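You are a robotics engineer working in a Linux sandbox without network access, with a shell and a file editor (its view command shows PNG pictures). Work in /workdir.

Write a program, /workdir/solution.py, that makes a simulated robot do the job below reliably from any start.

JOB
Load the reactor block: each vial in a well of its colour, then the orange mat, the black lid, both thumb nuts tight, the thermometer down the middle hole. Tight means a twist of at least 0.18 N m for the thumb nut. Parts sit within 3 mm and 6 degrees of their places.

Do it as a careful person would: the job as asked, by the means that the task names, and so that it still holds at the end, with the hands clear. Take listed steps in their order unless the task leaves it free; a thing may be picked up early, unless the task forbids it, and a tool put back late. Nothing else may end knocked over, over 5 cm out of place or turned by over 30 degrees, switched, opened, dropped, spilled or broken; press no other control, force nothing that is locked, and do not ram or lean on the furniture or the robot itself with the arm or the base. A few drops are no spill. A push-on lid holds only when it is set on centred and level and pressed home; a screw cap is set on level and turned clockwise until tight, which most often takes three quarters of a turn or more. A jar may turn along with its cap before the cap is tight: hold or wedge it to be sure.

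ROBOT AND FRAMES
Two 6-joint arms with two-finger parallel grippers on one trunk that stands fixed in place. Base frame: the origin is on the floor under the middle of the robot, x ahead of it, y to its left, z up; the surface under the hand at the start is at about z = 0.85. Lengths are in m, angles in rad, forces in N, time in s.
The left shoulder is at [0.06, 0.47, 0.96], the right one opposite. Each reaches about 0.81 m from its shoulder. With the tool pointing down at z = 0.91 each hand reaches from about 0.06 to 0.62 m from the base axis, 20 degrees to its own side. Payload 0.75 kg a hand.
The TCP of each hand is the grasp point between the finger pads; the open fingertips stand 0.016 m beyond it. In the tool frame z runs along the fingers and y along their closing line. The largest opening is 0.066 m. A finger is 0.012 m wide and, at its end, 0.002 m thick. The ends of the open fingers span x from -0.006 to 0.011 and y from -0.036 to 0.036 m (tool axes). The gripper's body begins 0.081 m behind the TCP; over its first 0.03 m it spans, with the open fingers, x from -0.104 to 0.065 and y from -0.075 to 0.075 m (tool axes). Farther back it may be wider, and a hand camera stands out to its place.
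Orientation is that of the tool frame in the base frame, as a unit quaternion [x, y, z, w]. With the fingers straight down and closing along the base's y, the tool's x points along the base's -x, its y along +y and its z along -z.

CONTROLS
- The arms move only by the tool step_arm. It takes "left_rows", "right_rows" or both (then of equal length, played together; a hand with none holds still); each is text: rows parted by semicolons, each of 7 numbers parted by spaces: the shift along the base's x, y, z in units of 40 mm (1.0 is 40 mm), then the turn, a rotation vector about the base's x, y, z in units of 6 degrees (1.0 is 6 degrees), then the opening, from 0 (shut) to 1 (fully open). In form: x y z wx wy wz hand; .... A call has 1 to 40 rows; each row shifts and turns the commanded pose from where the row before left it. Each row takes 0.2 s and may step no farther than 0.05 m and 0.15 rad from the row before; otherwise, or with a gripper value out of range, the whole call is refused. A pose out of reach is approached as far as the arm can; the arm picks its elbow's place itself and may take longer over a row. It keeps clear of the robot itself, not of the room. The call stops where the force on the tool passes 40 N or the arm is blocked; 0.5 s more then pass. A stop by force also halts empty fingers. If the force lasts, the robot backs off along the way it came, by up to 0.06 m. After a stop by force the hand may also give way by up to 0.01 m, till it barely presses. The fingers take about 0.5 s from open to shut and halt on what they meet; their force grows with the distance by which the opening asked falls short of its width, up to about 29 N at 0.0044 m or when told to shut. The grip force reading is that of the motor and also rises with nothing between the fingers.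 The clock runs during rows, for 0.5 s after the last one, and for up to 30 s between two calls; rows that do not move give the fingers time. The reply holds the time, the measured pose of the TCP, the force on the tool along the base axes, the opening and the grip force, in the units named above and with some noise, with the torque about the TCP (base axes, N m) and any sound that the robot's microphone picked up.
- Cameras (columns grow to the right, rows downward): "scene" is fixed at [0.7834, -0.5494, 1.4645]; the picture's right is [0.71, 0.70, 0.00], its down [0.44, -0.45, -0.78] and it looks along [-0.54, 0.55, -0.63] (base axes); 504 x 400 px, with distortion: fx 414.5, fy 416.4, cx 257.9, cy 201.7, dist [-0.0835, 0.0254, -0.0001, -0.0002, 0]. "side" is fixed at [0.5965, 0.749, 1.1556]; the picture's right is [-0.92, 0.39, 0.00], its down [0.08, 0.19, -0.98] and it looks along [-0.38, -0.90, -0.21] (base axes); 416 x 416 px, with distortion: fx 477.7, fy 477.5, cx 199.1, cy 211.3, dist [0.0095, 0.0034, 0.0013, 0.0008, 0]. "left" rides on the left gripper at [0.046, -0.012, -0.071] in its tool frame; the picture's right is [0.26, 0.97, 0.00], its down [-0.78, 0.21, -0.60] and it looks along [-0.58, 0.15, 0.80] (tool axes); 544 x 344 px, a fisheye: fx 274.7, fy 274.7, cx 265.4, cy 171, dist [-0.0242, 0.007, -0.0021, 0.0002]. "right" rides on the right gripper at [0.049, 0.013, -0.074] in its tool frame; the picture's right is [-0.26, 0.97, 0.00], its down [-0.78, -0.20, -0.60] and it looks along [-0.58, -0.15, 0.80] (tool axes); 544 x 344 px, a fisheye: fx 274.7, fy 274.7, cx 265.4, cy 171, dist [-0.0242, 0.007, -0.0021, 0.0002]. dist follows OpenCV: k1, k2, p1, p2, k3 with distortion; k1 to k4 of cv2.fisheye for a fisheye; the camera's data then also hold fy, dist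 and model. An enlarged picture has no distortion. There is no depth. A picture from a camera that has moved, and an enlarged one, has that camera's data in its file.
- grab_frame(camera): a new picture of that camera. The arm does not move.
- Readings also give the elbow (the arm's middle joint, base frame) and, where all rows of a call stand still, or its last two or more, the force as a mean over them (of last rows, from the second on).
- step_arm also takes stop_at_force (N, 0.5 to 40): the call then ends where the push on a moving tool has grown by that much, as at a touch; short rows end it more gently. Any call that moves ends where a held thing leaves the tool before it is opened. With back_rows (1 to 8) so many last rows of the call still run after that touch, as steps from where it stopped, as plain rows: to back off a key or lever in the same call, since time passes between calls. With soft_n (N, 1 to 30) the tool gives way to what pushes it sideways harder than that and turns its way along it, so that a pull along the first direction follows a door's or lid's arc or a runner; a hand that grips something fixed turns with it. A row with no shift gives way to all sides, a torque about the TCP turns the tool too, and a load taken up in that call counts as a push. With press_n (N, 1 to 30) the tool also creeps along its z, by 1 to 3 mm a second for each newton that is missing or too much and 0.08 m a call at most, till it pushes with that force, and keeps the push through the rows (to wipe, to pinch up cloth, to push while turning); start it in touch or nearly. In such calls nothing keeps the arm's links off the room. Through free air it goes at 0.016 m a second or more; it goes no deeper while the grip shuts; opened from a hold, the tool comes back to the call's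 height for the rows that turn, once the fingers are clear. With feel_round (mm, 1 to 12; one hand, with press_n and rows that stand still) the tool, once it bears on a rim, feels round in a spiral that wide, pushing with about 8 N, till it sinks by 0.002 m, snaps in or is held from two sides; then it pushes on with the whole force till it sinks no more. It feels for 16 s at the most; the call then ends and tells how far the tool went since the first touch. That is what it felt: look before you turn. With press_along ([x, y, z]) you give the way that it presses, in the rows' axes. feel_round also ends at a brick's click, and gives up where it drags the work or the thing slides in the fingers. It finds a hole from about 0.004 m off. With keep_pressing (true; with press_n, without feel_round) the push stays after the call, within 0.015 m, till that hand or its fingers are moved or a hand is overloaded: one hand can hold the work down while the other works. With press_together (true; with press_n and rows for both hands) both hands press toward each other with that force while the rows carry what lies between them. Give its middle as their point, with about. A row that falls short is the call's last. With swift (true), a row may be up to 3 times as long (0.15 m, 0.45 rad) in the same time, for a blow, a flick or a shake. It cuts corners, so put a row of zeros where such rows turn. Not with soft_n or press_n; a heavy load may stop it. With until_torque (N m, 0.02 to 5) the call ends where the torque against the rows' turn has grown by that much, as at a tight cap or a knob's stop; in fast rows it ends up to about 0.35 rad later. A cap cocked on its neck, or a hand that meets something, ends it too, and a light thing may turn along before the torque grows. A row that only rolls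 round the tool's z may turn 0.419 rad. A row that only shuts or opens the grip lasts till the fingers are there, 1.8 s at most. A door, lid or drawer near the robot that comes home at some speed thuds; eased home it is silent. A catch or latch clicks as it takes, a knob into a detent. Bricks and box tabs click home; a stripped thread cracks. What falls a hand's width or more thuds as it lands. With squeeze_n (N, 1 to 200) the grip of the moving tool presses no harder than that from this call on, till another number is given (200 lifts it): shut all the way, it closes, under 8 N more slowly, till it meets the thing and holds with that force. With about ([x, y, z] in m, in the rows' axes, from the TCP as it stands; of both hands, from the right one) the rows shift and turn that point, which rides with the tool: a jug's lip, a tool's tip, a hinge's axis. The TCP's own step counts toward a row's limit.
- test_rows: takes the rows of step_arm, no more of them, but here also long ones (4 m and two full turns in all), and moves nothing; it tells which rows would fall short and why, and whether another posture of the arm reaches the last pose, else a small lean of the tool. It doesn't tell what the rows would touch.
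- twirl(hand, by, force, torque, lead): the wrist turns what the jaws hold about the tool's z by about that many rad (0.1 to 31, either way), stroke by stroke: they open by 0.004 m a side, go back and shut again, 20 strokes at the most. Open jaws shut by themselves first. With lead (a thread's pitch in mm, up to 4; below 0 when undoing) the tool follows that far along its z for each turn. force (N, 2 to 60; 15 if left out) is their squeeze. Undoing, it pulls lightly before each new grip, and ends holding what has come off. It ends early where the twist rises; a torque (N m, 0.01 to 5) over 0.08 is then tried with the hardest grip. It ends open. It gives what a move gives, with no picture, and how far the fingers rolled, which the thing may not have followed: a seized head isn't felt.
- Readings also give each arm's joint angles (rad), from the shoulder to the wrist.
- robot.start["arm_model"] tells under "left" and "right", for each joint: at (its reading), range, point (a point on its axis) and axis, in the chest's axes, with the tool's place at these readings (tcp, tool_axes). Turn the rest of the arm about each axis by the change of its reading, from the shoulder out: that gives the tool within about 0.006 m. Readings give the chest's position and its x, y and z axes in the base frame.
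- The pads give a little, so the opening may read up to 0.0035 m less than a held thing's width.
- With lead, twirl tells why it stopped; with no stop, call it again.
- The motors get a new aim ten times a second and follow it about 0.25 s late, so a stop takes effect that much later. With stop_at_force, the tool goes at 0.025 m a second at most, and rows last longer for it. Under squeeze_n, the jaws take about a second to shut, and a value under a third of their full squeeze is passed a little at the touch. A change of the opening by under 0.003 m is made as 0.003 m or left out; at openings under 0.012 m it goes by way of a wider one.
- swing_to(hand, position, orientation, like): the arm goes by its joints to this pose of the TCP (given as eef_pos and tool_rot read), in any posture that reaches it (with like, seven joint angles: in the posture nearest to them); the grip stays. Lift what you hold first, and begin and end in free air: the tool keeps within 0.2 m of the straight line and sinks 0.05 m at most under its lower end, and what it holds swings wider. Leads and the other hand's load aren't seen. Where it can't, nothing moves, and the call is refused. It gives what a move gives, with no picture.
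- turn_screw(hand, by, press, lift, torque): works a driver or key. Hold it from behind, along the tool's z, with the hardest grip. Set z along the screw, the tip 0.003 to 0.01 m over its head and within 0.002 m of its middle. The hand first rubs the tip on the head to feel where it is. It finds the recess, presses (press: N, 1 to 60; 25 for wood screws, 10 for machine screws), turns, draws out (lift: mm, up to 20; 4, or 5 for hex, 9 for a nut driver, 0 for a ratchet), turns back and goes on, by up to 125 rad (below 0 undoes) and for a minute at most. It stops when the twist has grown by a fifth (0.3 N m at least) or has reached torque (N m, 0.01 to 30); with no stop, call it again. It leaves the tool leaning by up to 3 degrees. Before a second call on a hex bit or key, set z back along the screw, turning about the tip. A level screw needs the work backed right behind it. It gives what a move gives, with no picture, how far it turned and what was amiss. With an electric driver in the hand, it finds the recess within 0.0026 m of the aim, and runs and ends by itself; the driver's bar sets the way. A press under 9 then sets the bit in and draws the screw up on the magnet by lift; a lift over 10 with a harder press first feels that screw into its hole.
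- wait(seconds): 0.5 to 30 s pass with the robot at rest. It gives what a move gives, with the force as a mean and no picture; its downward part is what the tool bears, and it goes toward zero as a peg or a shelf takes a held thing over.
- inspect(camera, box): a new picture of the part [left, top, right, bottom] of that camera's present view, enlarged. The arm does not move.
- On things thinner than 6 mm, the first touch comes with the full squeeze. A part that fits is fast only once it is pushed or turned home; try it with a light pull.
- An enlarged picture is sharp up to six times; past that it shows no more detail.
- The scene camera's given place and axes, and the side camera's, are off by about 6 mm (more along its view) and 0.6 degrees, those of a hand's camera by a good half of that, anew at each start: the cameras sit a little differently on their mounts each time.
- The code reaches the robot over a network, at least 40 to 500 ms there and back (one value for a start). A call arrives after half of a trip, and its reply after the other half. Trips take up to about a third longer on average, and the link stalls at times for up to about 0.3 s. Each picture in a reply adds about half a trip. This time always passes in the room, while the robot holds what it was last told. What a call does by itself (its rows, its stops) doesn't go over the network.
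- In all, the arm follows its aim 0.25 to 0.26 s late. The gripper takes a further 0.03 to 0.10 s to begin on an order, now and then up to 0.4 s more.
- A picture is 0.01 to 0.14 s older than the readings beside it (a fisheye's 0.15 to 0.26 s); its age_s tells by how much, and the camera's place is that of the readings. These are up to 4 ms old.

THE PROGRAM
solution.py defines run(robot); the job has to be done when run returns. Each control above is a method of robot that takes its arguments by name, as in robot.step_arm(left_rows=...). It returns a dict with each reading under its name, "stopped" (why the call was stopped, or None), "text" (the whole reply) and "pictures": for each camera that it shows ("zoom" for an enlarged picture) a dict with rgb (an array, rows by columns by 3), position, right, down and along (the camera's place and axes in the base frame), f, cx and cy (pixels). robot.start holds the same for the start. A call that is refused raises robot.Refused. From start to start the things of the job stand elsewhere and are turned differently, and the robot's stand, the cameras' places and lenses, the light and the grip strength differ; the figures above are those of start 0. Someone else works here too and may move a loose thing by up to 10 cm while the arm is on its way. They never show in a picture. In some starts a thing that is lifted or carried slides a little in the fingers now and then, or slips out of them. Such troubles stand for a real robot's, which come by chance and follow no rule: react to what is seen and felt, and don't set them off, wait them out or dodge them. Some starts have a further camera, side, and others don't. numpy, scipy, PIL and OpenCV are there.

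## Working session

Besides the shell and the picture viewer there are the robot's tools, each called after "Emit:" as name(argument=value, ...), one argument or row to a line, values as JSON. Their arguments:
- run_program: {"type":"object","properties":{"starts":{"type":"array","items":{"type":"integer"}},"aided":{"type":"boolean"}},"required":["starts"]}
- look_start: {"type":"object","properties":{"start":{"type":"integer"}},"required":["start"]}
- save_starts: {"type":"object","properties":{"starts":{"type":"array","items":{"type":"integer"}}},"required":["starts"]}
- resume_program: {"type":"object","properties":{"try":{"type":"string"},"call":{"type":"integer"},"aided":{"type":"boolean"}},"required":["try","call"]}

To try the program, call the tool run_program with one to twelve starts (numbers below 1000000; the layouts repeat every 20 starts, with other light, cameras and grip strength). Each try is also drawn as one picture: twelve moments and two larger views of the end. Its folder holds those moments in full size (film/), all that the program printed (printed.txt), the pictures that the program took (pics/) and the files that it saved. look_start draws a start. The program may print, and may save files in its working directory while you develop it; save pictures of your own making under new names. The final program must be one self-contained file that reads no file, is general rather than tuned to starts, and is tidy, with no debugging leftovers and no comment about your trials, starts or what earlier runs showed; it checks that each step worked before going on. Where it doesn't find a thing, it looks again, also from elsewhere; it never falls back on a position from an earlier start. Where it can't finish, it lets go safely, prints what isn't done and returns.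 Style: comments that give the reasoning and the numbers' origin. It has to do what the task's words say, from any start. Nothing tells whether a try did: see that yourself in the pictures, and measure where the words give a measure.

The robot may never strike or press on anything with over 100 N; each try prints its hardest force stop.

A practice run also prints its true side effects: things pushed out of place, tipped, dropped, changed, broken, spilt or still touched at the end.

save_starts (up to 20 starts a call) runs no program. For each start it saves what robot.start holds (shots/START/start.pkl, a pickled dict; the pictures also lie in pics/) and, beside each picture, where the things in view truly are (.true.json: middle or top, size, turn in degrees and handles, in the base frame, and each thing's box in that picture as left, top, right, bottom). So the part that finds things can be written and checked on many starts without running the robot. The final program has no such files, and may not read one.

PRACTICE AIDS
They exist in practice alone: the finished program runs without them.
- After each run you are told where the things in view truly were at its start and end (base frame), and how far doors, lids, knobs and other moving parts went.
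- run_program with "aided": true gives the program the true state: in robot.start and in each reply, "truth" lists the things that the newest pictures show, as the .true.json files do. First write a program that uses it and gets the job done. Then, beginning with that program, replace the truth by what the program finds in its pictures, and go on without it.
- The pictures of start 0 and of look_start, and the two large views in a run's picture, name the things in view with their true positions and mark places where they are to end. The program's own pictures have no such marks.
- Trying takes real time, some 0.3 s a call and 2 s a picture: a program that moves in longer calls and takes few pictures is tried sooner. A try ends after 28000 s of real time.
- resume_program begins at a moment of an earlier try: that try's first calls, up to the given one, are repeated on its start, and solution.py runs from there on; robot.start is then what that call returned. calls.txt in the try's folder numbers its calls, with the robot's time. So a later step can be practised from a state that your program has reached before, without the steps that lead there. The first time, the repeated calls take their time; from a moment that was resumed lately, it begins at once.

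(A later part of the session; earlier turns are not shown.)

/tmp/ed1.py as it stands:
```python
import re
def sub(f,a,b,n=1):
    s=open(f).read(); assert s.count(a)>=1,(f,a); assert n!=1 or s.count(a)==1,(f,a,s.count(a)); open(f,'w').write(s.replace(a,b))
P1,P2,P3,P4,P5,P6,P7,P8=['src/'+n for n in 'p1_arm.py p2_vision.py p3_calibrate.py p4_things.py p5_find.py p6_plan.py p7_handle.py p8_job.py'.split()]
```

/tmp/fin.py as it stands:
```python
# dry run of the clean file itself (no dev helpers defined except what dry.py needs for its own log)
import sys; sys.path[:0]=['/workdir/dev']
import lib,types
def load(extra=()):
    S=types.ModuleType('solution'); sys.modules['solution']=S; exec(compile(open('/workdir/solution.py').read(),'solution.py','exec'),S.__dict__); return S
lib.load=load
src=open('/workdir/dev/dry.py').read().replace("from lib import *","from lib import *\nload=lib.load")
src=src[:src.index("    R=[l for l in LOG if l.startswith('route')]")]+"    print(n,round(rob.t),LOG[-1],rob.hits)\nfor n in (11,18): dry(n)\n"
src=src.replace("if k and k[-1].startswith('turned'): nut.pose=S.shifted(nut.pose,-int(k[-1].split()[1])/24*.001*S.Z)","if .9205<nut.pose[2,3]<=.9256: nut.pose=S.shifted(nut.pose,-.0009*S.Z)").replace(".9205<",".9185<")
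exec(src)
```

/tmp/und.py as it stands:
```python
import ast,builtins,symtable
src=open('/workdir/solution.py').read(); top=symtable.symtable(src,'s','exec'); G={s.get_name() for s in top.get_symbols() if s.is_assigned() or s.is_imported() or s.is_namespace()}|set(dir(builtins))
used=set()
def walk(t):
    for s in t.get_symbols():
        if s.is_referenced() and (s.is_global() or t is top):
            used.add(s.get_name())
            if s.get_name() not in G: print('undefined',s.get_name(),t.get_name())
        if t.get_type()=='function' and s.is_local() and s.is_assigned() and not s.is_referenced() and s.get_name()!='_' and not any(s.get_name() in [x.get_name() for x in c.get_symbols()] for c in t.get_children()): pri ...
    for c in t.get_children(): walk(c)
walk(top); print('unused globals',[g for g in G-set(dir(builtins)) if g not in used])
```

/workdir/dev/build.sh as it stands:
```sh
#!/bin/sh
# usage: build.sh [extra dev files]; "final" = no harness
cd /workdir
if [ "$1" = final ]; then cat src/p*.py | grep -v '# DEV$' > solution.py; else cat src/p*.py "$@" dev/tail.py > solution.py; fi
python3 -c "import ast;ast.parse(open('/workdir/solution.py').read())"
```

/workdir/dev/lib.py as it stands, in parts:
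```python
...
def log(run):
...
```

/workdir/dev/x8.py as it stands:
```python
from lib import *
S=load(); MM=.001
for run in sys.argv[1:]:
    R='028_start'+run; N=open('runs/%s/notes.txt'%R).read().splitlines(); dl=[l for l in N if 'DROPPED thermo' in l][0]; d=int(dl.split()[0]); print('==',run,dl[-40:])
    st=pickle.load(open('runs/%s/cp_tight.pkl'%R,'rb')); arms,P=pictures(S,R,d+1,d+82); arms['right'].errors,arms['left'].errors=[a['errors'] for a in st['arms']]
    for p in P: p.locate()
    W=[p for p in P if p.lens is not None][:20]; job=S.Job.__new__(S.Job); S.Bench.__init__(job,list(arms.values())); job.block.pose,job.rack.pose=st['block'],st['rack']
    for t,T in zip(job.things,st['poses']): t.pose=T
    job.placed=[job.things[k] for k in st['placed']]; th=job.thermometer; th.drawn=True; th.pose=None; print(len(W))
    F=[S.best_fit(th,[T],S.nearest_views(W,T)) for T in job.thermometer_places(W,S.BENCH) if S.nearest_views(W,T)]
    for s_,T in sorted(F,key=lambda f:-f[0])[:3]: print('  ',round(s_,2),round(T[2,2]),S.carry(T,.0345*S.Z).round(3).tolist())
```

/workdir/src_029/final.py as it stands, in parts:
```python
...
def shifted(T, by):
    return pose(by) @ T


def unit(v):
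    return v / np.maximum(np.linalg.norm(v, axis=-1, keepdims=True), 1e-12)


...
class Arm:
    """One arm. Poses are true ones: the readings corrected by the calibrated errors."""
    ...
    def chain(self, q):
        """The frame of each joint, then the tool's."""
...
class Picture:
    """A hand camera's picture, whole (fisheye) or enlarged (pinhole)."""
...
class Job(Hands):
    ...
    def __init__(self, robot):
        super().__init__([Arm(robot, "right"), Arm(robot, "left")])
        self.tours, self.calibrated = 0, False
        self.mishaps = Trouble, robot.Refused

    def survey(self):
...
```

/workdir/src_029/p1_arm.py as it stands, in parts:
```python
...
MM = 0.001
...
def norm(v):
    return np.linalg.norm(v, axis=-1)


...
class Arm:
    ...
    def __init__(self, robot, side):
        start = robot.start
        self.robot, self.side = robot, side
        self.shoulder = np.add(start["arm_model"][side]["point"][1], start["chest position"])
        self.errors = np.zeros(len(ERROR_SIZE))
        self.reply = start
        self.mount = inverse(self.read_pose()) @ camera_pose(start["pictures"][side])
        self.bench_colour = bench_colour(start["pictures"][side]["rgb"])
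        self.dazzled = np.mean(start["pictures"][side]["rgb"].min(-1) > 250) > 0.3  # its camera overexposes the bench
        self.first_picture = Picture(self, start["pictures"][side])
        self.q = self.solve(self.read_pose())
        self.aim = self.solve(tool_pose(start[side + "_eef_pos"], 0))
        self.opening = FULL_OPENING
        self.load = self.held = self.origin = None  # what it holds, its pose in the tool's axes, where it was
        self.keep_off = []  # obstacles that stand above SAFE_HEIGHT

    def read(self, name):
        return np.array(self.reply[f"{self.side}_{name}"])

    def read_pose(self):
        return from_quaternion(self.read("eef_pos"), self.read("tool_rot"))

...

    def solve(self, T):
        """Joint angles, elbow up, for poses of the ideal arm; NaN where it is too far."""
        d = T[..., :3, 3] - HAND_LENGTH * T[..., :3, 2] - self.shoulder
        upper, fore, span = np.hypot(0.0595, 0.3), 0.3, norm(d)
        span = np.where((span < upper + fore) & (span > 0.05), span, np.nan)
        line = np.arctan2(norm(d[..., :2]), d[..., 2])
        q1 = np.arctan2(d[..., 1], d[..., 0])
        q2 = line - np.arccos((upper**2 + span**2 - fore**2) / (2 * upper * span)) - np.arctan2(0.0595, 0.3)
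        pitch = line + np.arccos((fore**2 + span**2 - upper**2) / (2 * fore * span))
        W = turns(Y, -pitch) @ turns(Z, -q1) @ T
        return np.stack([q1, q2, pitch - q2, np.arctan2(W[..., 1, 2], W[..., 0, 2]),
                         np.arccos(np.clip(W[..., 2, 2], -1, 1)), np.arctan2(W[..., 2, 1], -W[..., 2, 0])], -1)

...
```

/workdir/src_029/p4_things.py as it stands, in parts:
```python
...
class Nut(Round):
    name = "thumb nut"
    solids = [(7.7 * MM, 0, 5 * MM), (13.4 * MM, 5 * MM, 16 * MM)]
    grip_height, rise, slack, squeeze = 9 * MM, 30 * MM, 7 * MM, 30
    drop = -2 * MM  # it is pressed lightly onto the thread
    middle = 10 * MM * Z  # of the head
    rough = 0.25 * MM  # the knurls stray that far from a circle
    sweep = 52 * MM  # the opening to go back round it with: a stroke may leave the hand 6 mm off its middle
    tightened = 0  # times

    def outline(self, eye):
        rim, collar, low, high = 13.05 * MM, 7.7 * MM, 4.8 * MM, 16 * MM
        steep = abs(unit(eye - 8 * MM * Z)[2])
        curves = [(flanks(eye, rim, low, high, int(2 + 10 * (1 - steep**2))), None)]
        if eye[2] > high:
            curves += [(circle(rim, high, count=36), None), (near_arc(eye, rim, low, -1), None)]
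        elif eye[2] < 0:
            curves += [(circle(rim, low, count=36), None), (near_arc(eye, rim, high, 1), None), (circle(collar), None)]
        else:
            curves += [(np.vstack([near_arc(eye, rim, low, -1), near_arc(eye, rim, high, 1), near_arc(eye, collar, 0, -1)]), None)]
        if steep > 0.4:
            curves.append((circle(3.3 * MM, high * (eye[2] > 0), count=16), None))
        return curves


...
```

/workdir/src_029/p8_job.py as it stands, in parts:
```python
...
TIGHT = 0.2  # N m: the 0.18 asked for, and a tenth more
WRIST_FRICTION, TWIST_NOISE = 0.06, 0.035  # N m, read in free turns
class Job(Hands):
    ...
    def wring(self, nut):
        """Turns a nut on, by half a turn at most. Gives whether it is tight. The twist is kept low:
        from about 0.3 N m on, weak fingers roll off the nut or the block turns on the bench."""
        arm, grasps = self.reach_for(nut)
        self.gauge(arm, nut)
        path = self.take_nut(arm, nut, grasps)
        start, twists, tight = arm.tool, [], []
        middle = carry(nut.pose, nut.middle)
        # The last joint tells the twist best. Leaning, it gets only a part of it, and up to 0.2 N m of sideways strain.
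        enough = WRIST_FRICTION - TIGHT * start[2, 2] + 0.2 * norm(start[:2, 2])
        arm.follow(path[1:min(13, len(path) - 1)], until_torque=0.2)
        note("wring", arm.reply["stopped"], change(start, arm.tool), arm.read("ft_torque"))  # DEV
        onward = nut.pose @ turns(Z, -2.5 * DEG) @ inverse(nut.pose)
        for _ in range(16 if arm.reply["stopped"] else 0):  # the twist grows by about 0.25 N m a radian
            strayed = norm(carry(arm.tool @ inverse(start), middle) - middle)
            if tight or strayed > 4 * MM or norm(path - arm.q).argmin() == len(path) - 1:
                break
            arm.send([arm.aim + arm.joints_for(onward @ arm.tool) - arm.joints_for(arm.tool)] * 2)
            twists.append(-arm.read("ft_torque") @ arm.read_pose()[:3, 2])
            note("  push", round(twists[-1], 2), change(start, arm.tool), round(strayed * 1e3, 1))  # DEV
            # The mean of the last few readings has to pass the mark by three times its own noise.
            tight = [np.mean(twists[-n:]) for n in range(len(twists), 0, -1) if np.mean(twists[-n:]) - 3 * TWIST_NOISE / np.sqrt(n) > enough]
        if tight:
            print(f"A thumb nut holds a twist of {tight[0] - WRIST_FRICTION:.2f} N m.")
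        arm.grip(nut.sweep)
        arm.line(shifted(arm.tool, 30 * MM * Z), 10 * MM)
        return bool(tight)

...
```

View /workdir/runs/029_start718/film.png

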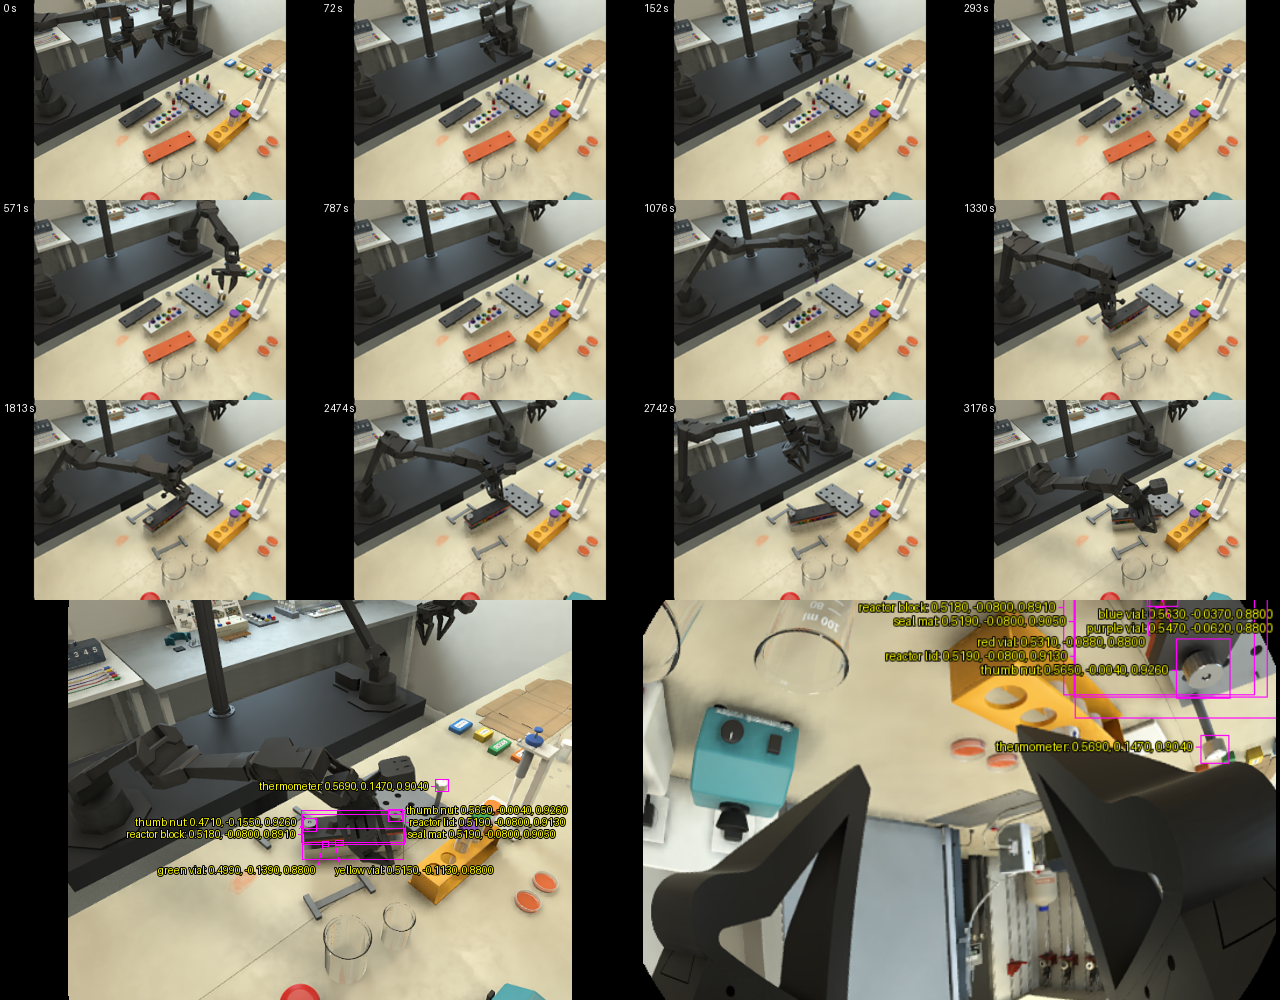

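```bash
cd /workdir && python3 - <<'E'
import pickle,numpy as np
for d in ('028_start631','028_start634','026_start502'):
    L=pickle.load(open('runs/'+d+'/log.pkl','rb')); t=0; R=[]
    for n,k,r in L[1:]:
        dt=r.get('time',t)-t; t=r.get('time',t); R.append((n=='step_arm',r['real'],dt))
    R=np.array(R,float); print(d,[(k,round(R[k:k+200,1].sum()/60),round((R[k:k+200,1]*R[k:k+200,0]).sum()/(R[k:k+200,2]*R[k:k+200,0]).sum(),1)) for k in range(0,len(R),200)])
E
grep -n "solve(" src/p*.py | cut -c1-170
cat > /tmp/e11.py <<'E'
exec(open('/tmp/ed1.py').read())
sub(P1,'''    def solve(self, T):
        """Joint angles, elbow up, for poses of the ideal arm; NaN where it is too far."""
''','''    def solve(self, T, read=False):
        """Joint angles, elbow up, for poses of the ideal arm; NaN where it is too far. A pose
        that was `read` never is, though a stretched arm may read a hair beyond its reach."""
''')
sub(P1,'''        span = np.where((span < upper + fore) & (span > 0.05), span, np.nan)
''','''        if read:
            span = min(span, upper + fore - 0.01 * MM)
        span = np.where((span < upper + fore) & (span > 0.05), span, np.nan)
''')
s=open(P1).read(); print(s.count("self.solve(self.read_pose())")); open(P1,'w').write(s.replace("self.solve(self.read_pose())","self.solve(self.read_pose(), read=True)"))
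sub(P8,'''        # The last joint tells the twist best. Leaning, it gets only a part of it, and up to 0.2 N m of sideways strain.
        enough = WRIST_FRICTION - TIGHT * start[2, 2] + 0.2 * norm(start[:2, 2])
''','')
sub(P8,'''            # The mean of the last few readings has to pass the mark by three times its own noise.
''','''            # The last joint tells the twist best. Leaning, it gets only a part of it, and up to 0.2 N m of sideways
            # strain. After 16 pushes the nut has gained more than that, or else they only turn the block along.
            nut.pushes += 1
            enough = WRIST_FRICTION - TIGHT * start[2, 2] + 0.2 * norm(start[:2, 2]) * max(1 - nut.pushes / 16, 0)
            # The mean of the last few readings has to pass the mark by three times its own noise.
''')
sub(P4,"    tightened = 0  # times\n","    tightened = pushes = 0  # how often it was found tight, and how often pushed on against a twist\n")
E
python3 /tmp/e11.py; sed -n '60,72p' src/p2_vision.py; for r in runs/02[346]_start*18 runs/026_start538; do echo $r; grep -E "stroke|wring|push" $r/notes.txt | sed -n '/wring/,$p' | awk '$3=="stroke"{printf "\n lean %d:",$6} $3=="wring"{printf " [%s]",$4} $3=="push"{printf " %s",$4}' | grep -v "lean 0" | grep stopped; done
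```

```text
028_start631 [(0, 10, np.float64(1.4)), (200, 9, np.float64(1.3)), (400, 9, np.float64(1.4)), (600, 9, np.float64(1.4)), (800, 8, np.float64(1.1)), (1000, 8, np.float64(1.3)), (1200, 12, np.float64(1.8)), (1400, 12, np.float64(1.7)), (1600, 12, np.float64(1.6)), (1800, 10, np.float64(1.5)), (2000, 13, np.float64(1.6)), (2200, 12, np.float64(1.7)), (2400, 6, np.float64(1.8))]
028_start634 [(0, 10, np.float64(1.2)), (200, 10, np.float64(1.3)), (400, 10, np.float64(1.3)), (600, 12, np.float64(1.6)), (800, 17, np.float64(2.3)), (1000, 4, np.float64(1.6))]
026_start502 [(0, 24, np.float64(3.1)), (200, 19, np.float64(2.7)), (400, 16, np.float64(2.2)), (600, 20, np.float64(2.8)), (800, 17, np.float64(2.4)), (1000, 2, np.float64(2.1))]
src/p1_arm.py:128:        self.q = self.solve(self.read_pose())
src/p1_arm.py:129:        self.aim = self.solve(tool_pose(start[side + "_eef_pos"], 0))
src/p1_arm.py:149:    def solve(self, T):
src/p1_arm.py:196:        true = self.solve(inverse(self.stand(self.errors)) @ T)
src/p1_arm.py:203:        q = self.solve(inverse(self.stand(self.errors)) @ T) - self.errors[:6]
src/p1_arm.py:228:        self.aim, self.q = aims[-1], self.solve(self.read_pose())
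src/p1_arm.py:232:        q = self.solve(self.read_pose())
src/p1_arm.py:366:            step = np.linalg.solve(slope.T @ slope + 1e-4 * np.eye(3), slope.T @ miss.ravel())
src/p2_vision.py:67:        self.q = arm.solve(shifted(T, arm.read("eef_pos") - T[:3, 3]))
src/p2_vision.py:226:            step = -np.linalg.solve(slope.T * weight @ slope + stiffness, slope.T * weight @ miss + stiffness @ x)
3
        self.arm = arm
        self.rgb = cv2.GaussianBlur(shot["rgb"] / arm.bench_colour, (0, 0), 0.6)
        self.faintest = faintest_edge(self.rgb)
        self.f, self.middle = shot["f"], np.array([shot["cx"], shot["cy"]])
        self.lens = shot["dist"] if shot.get("model") == "fisheye" else None
        # The picture's axes are given finer than the tool's, but its place wanders by a millimetre or two.
        T = camera_pose(shot) @ inverse(arm.mount)
        self.q = arm.solve(shifted(T, arm.read("eef_pos") - T[:3, 3]))
        self.opening = float(arm.read("gripper_width"))
        self.locate()

    def locate(self):
        """Works out from the arm's calibration where the camera was and what the fingers hide."""
runs/023_start318
runs/024_start418
runs/026_start538
 lean 25: [stopped]
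 lean 25: [stopped] 0.1 0.2 0.24 0.18 0.17 0.27 0.32 0.32 0.26 0.29 0.25 0.25 0.27 0.27 0.28 0.36
 lean 20: [stopped] 0.09 0.16 0.26 0.35 0.38 0.38 0.36 0.34
 lean 20: [stopped] 0.11 0.32 0.44
 lean 20: [stopped] 0.17 0.37 0.49
```

```bash
cd /workdir && python3 - <<'E'
exec(open('/tmp/ed1.py').read())
sub(P2,'self.q = arm.solve(shifted(T, arm.read("eef_pos") - T[:3, 3]))','self.q = arm.solve(shifted(T, arm.read("eef_pos") - T[:3, 3]), read=True)')
sub(P8,"self.mishaps = Trouble, robot.Refused\n","self.mishaps = Trouble, robot.Refused, ValueError  # the last, if a fit or a pose comes out undefined\n")
E
dev/build.sh final && diff src_029/final.py solution.py; python3 /tmp/und.py | grep -v "unused local"
(OMP_NUM_THREADS=1 timeout 500 python3 /tmp/fin.py > /tmp/fin.txt 2>&1 &)
cat > /tmp/chk.py <<'E'
import sys,types,pickle,glob,numpy as np
sys.path[:0]=['/workdir/dev']; import lib
def mod(f):
    S=types.ModuleType('s'); exec(compile(open(f).read(),f,'exec'),S.__dict__); return S
N,O=mod('solution.py'),mod('src_029/final.py')
# 1. joints from recorded readings and pictures: same as before
L=lib.log('026_start538'); rob=types.SimpleNamespace(start=L[0][2]); worst=0; k=0
for h in('left','right'):
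    a,b=N.Arm(rob,h),O.Arm(rob,h)
    for n,kw,r in L:
        a.reply=b.reply=r; worst=max(worst,abs(a.solve(a.read_pose(),read=True)-b.solve(b.read_pose())).max())
        if kw.get('camera')==h and k<400 and (k:=k+1)%10==0:
            p=list(r['pictures'].values())[0]; worst=max(worst,abs(N.Picture(a,p).q-O.Picture(b,p).q).max())
print('largest change of joints on recorded readings',worst)
# 2. a stretched arm that reads 0.4 mm too far
q=np.array([.7,1.,np.arctan2(.0595,.3),0,1.3,0]); T=a.chain(q)[-1]; T=N.shifted(T,.0004*N.unit(T[:3,3]-N.HAND_LENGTH*T[:3,2]-a.shoulder))
print('old',b.solve(T).round(3),'new',a.solve(T,read=True).round(3))
# 3. the tightening rule on recorded pushes
same=diff=0
for d in sorted(glob.glob('runs/026_*')+glob.glob('runs/028_*')):
    W=[]
    for l in open(d+'/notes.txt'):
        w=l.split()
        if w[2:3]==['stroke']: lean=np.radians(float(w[5]))
        if w[2:3]==['wring']: W.append((lean,[]))
        if w[2:3]==['push']: W[-1][1].append(float(w[3]))
    count=0
    for lean,tw in W:
        def first(fade,c0):
            for m in range(1,len(tw)+1):
                e=.06+.2*np.cos(lean)+.2*max(np.sin(lean),.01)*(max(1-(c0+m)/16,0) if fade else 1)
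                if any(np.mean(tw[m-n:m])-3*.035/np.sqrt(n)>e for n in range(1,m+1)): return m
        if tw:
            o,n=first(0,0),first(1,count if lean else 16); count+=len(tw)*(lean>0)
            if lean: print(d[-3:],'lean',round(np.degrees(lean)),'old',o,'new',n,tw[:n])
            else: same+=o==n; diff+=o!=n
print('upright wrings: same decision',same,'other',diff)
E
OMP_NUM_THREADS=1 timeout 400 python3 /tmp/chk.py; sleep 60; cat /tmp/fin.txt
```

```text
128c128
<         self.q = self.solve(self.read_pose())
---
>         self.q = self.solve(self.read_pose(), read=True)
149,150c149,151
<     def solve(self, T):
<         """Joint angles, elbow up, for poses of the ideal arm; NaN where it is too far."""
---
>     def solve(self, T, read=False):
>         """Joint angles, elbow up, for poses of the ideal arm; NaN where it is too far. A pose
>         that was `read` never is, though a stretched arm may read a hair beyond its reach."""
152a154,155
>         if read:
>             span = min(span, upper + fore - 0.01 * MM)
228c231
<         self.aim, self.q = aims[-1], self.solve(self.read_pose())
---
>         self.aim, self.q = aims[-1], self.solve(self.read_pose(), read=True)
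232c235
<         q = self.solve(self.read_pose())
---
>         q = self.solve(self.read_pose(), read=True)
466c469
<         self.q = arm.solve(shifted(T, arm.read("eef_pos") - T[:3, 3]))
---
>         self.q = arm.solve(shifted(T, arm.read("eef_pos") - T[:3, 3]), read=True)
1026c1029
<     tightened = 0  # times
---
>     tightened = pushes = 0  # how often it was found tight, and how often pushed on against a twist
1690c1693
<         self.mishaps = Trouble, robot.Refused
---
>         self.mishaps = Trouble, robot.Refused, ValueError  # the last, if a fit or a pose comes out undefined
1868,1869d1870
<         # The last joint tells the twist best. Leaning, it gets only a part of it, and up to 0.2 N m of sideways strain.
<         enough = WRIST_FRICTION - TIGHT * start[2, 2] + 0.2 * norm(start[:2, 2])
1877a1879,1882
>             # The last joint tells the twist best. Leaning, it gets only a part of it, and up to 0.2 N m of sideways
>             # strain. After 16 pushes the nut has gained more than that, or else they only turn the block along.
>             nut.pushes += 1
>             enough = WRIST_FRICTION - TIGHT * start[2, 2] + 0.2 * norm(start[:2, 2]) * max(1 - nut.pushes / 16, 0)
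unused globals ['run']
largest change of joints on recorded readings 0
old [0.7 nan nan nan nan nan] new [ 0.7   0.99  0.21 -0.    1.29  0.  ]
538 lean 25 old None new 16 [0.1, 0.2, 0.24, 0.18, 0.17, 0.27, 0.32, 0.32, 0.26, 0.29, 0.25, 0.25, 0.27, 0.27, 0.28, 0.36]
538 lean 20 old None new 5 [0.09, 0.16, 0.26, 0.35, 0.38]
538 lean 20 old 3 new 3 [0.11, 0.32, 0.44]
538 lean 20 old 3 new 2 [0.17, 0.37]
upright wrings: same decision 75 other 2
```

View /workdir/runs/029_start719/film.png

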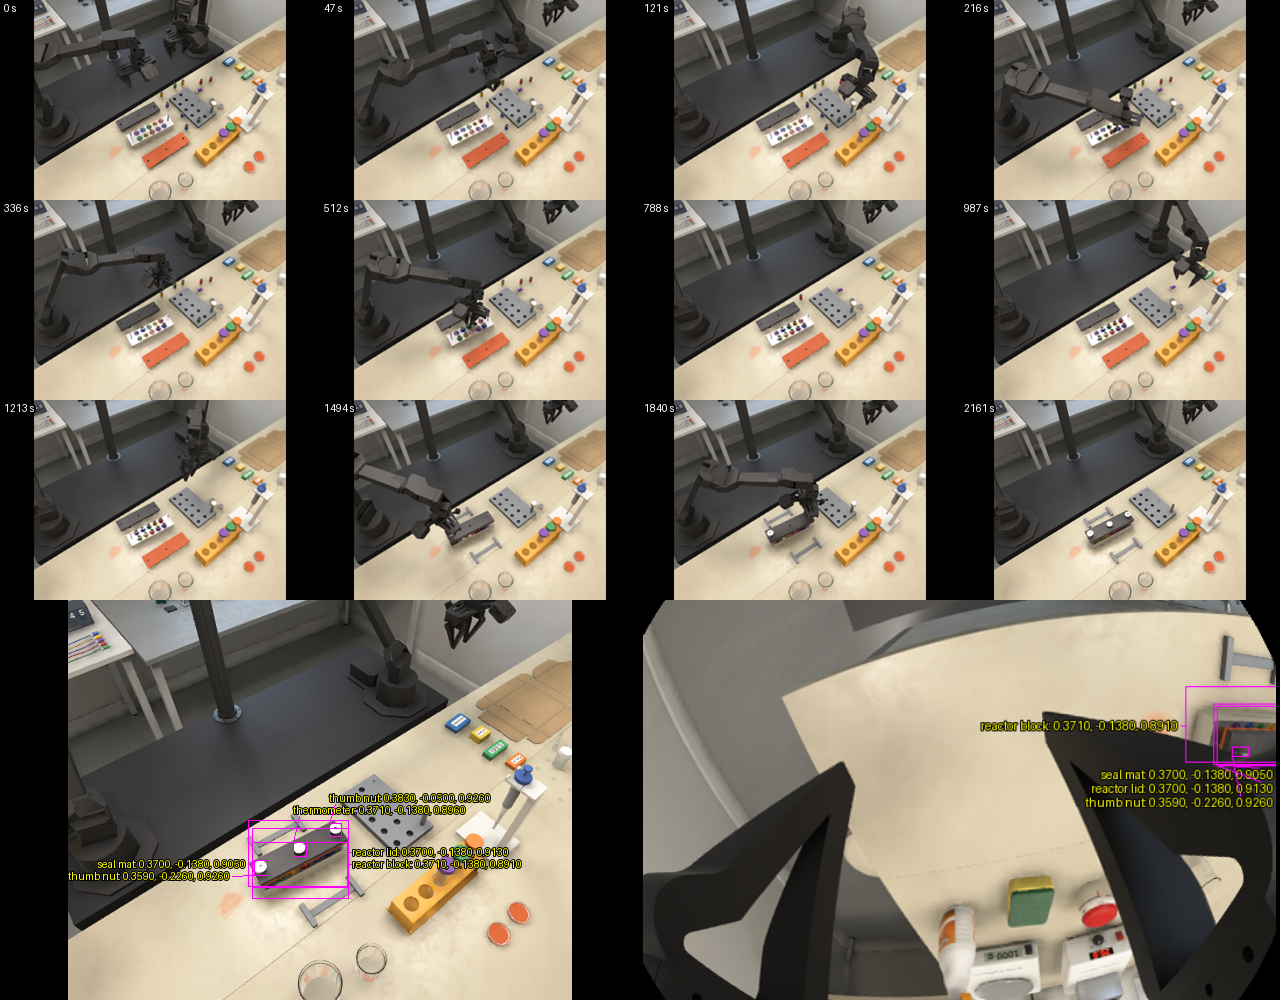

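```bash
cd /workdir && for i in $(seq 50); do pgrep -f /tmp/fin.py >/dev/null || break; sleep 5; done; cat /tmp/fin.txt; OMP_NUM_THREADS=1 timeout 200 python3 dev/x8.py 635 2>&1 | head -3 | cut -c1-100; grep -c -E "note\(|checkpoint\(|DEV|truth|pickle|open\(|on purpose" solution.py; python3 -c "import runpy;print(runpy.run_path('/workdir/solution.py')['run'])"; sed -n '1862,1892p' solution.py
```

```text
11 1469 PRINT The reactor block is loaded. {}
18 1476 PRINT The reactor block is loaded. {}
== 635 rmometer [(0.495, 0.0, 0.884, -97, 180)]
20
   0.91 -1 [0.496, 0.005, 0.884]
0
<function run at 0x7fef9363f060>

    def wring(self, nut):
        """Turns a nut on, by half a turn at most. Gives whether it is tight. The twist is kept low:
        from about 0.3 N m on, weak fingers roll off the nut or the block turns on the bench."""
        arm, grasps = self.reach_for(nut)
        self.gauge(arm, nut)
        path = self.take_nut(arm, nut, grasps)
        start, twists, tight = arm.tool, [], []
        middle = carry(nut.pose, nut.middle)
        arm.follow(path[1:min(13, len(path) - 1)], until_torque=0.2)
        onward = nut.pose @ turns(Z, -2.5 * DEG) @ inverse(nut.pose)
        for _ in range(16 if arm.reply["stopped"] else 0):  # the twist grows by about 0.25 N m a radian
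            strayed = norm(carry(arm.tool @ inverse(start), middle) - middle)
            if tight or strayed > 4 * MM or norm(path - arm.q).argmin() == len(path) - 1:
                break
            arm.send([arm.aim + arm.joints_for(onward @ arm.tool) - arm.joints_for(arm.tool)] * 2)
            twists.append(-arm.read("ft_torque") @ arm.read_pose()[:3, 2])
            # The last joint tells the twist best. Leaning, it gets only a part of it, and up to 0.2 N m of sideways
            # strain. After 16 pushes the nut has gained more than that, or else they only turn the block along.
            nut.pushes += 1
            enough = WRIST_FRICTION - TIGHT * start[2, 2] + 0.2 * norm(start[:2, 2]) * max(1 - nut.pushes / 16, 0)
            # The mean of the last few readings has to pass the mark by three times its own noise.
            tight = [np.mean(twists[-n:]) for n in range(len(twists), 0, -1) if np.mean(twists[-n:]) - 3 * TWIST_NOISE / np.sqrt(n) > enough]
        if tight:
            print(f"A thumb nut holds a twist of {tight[0] - WRIST_FRICTION:.2f} N m.")
        arm.grip(nut.sweep)
        arm.line(shifted(arm.tool, 30 * MM * Z), 10 * MM)
        return bool(tight)

    def load_nuts(self):
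        """A nut that has dropped onto the lid goes before one on the bench, or the fingers would sweep it off."""
```

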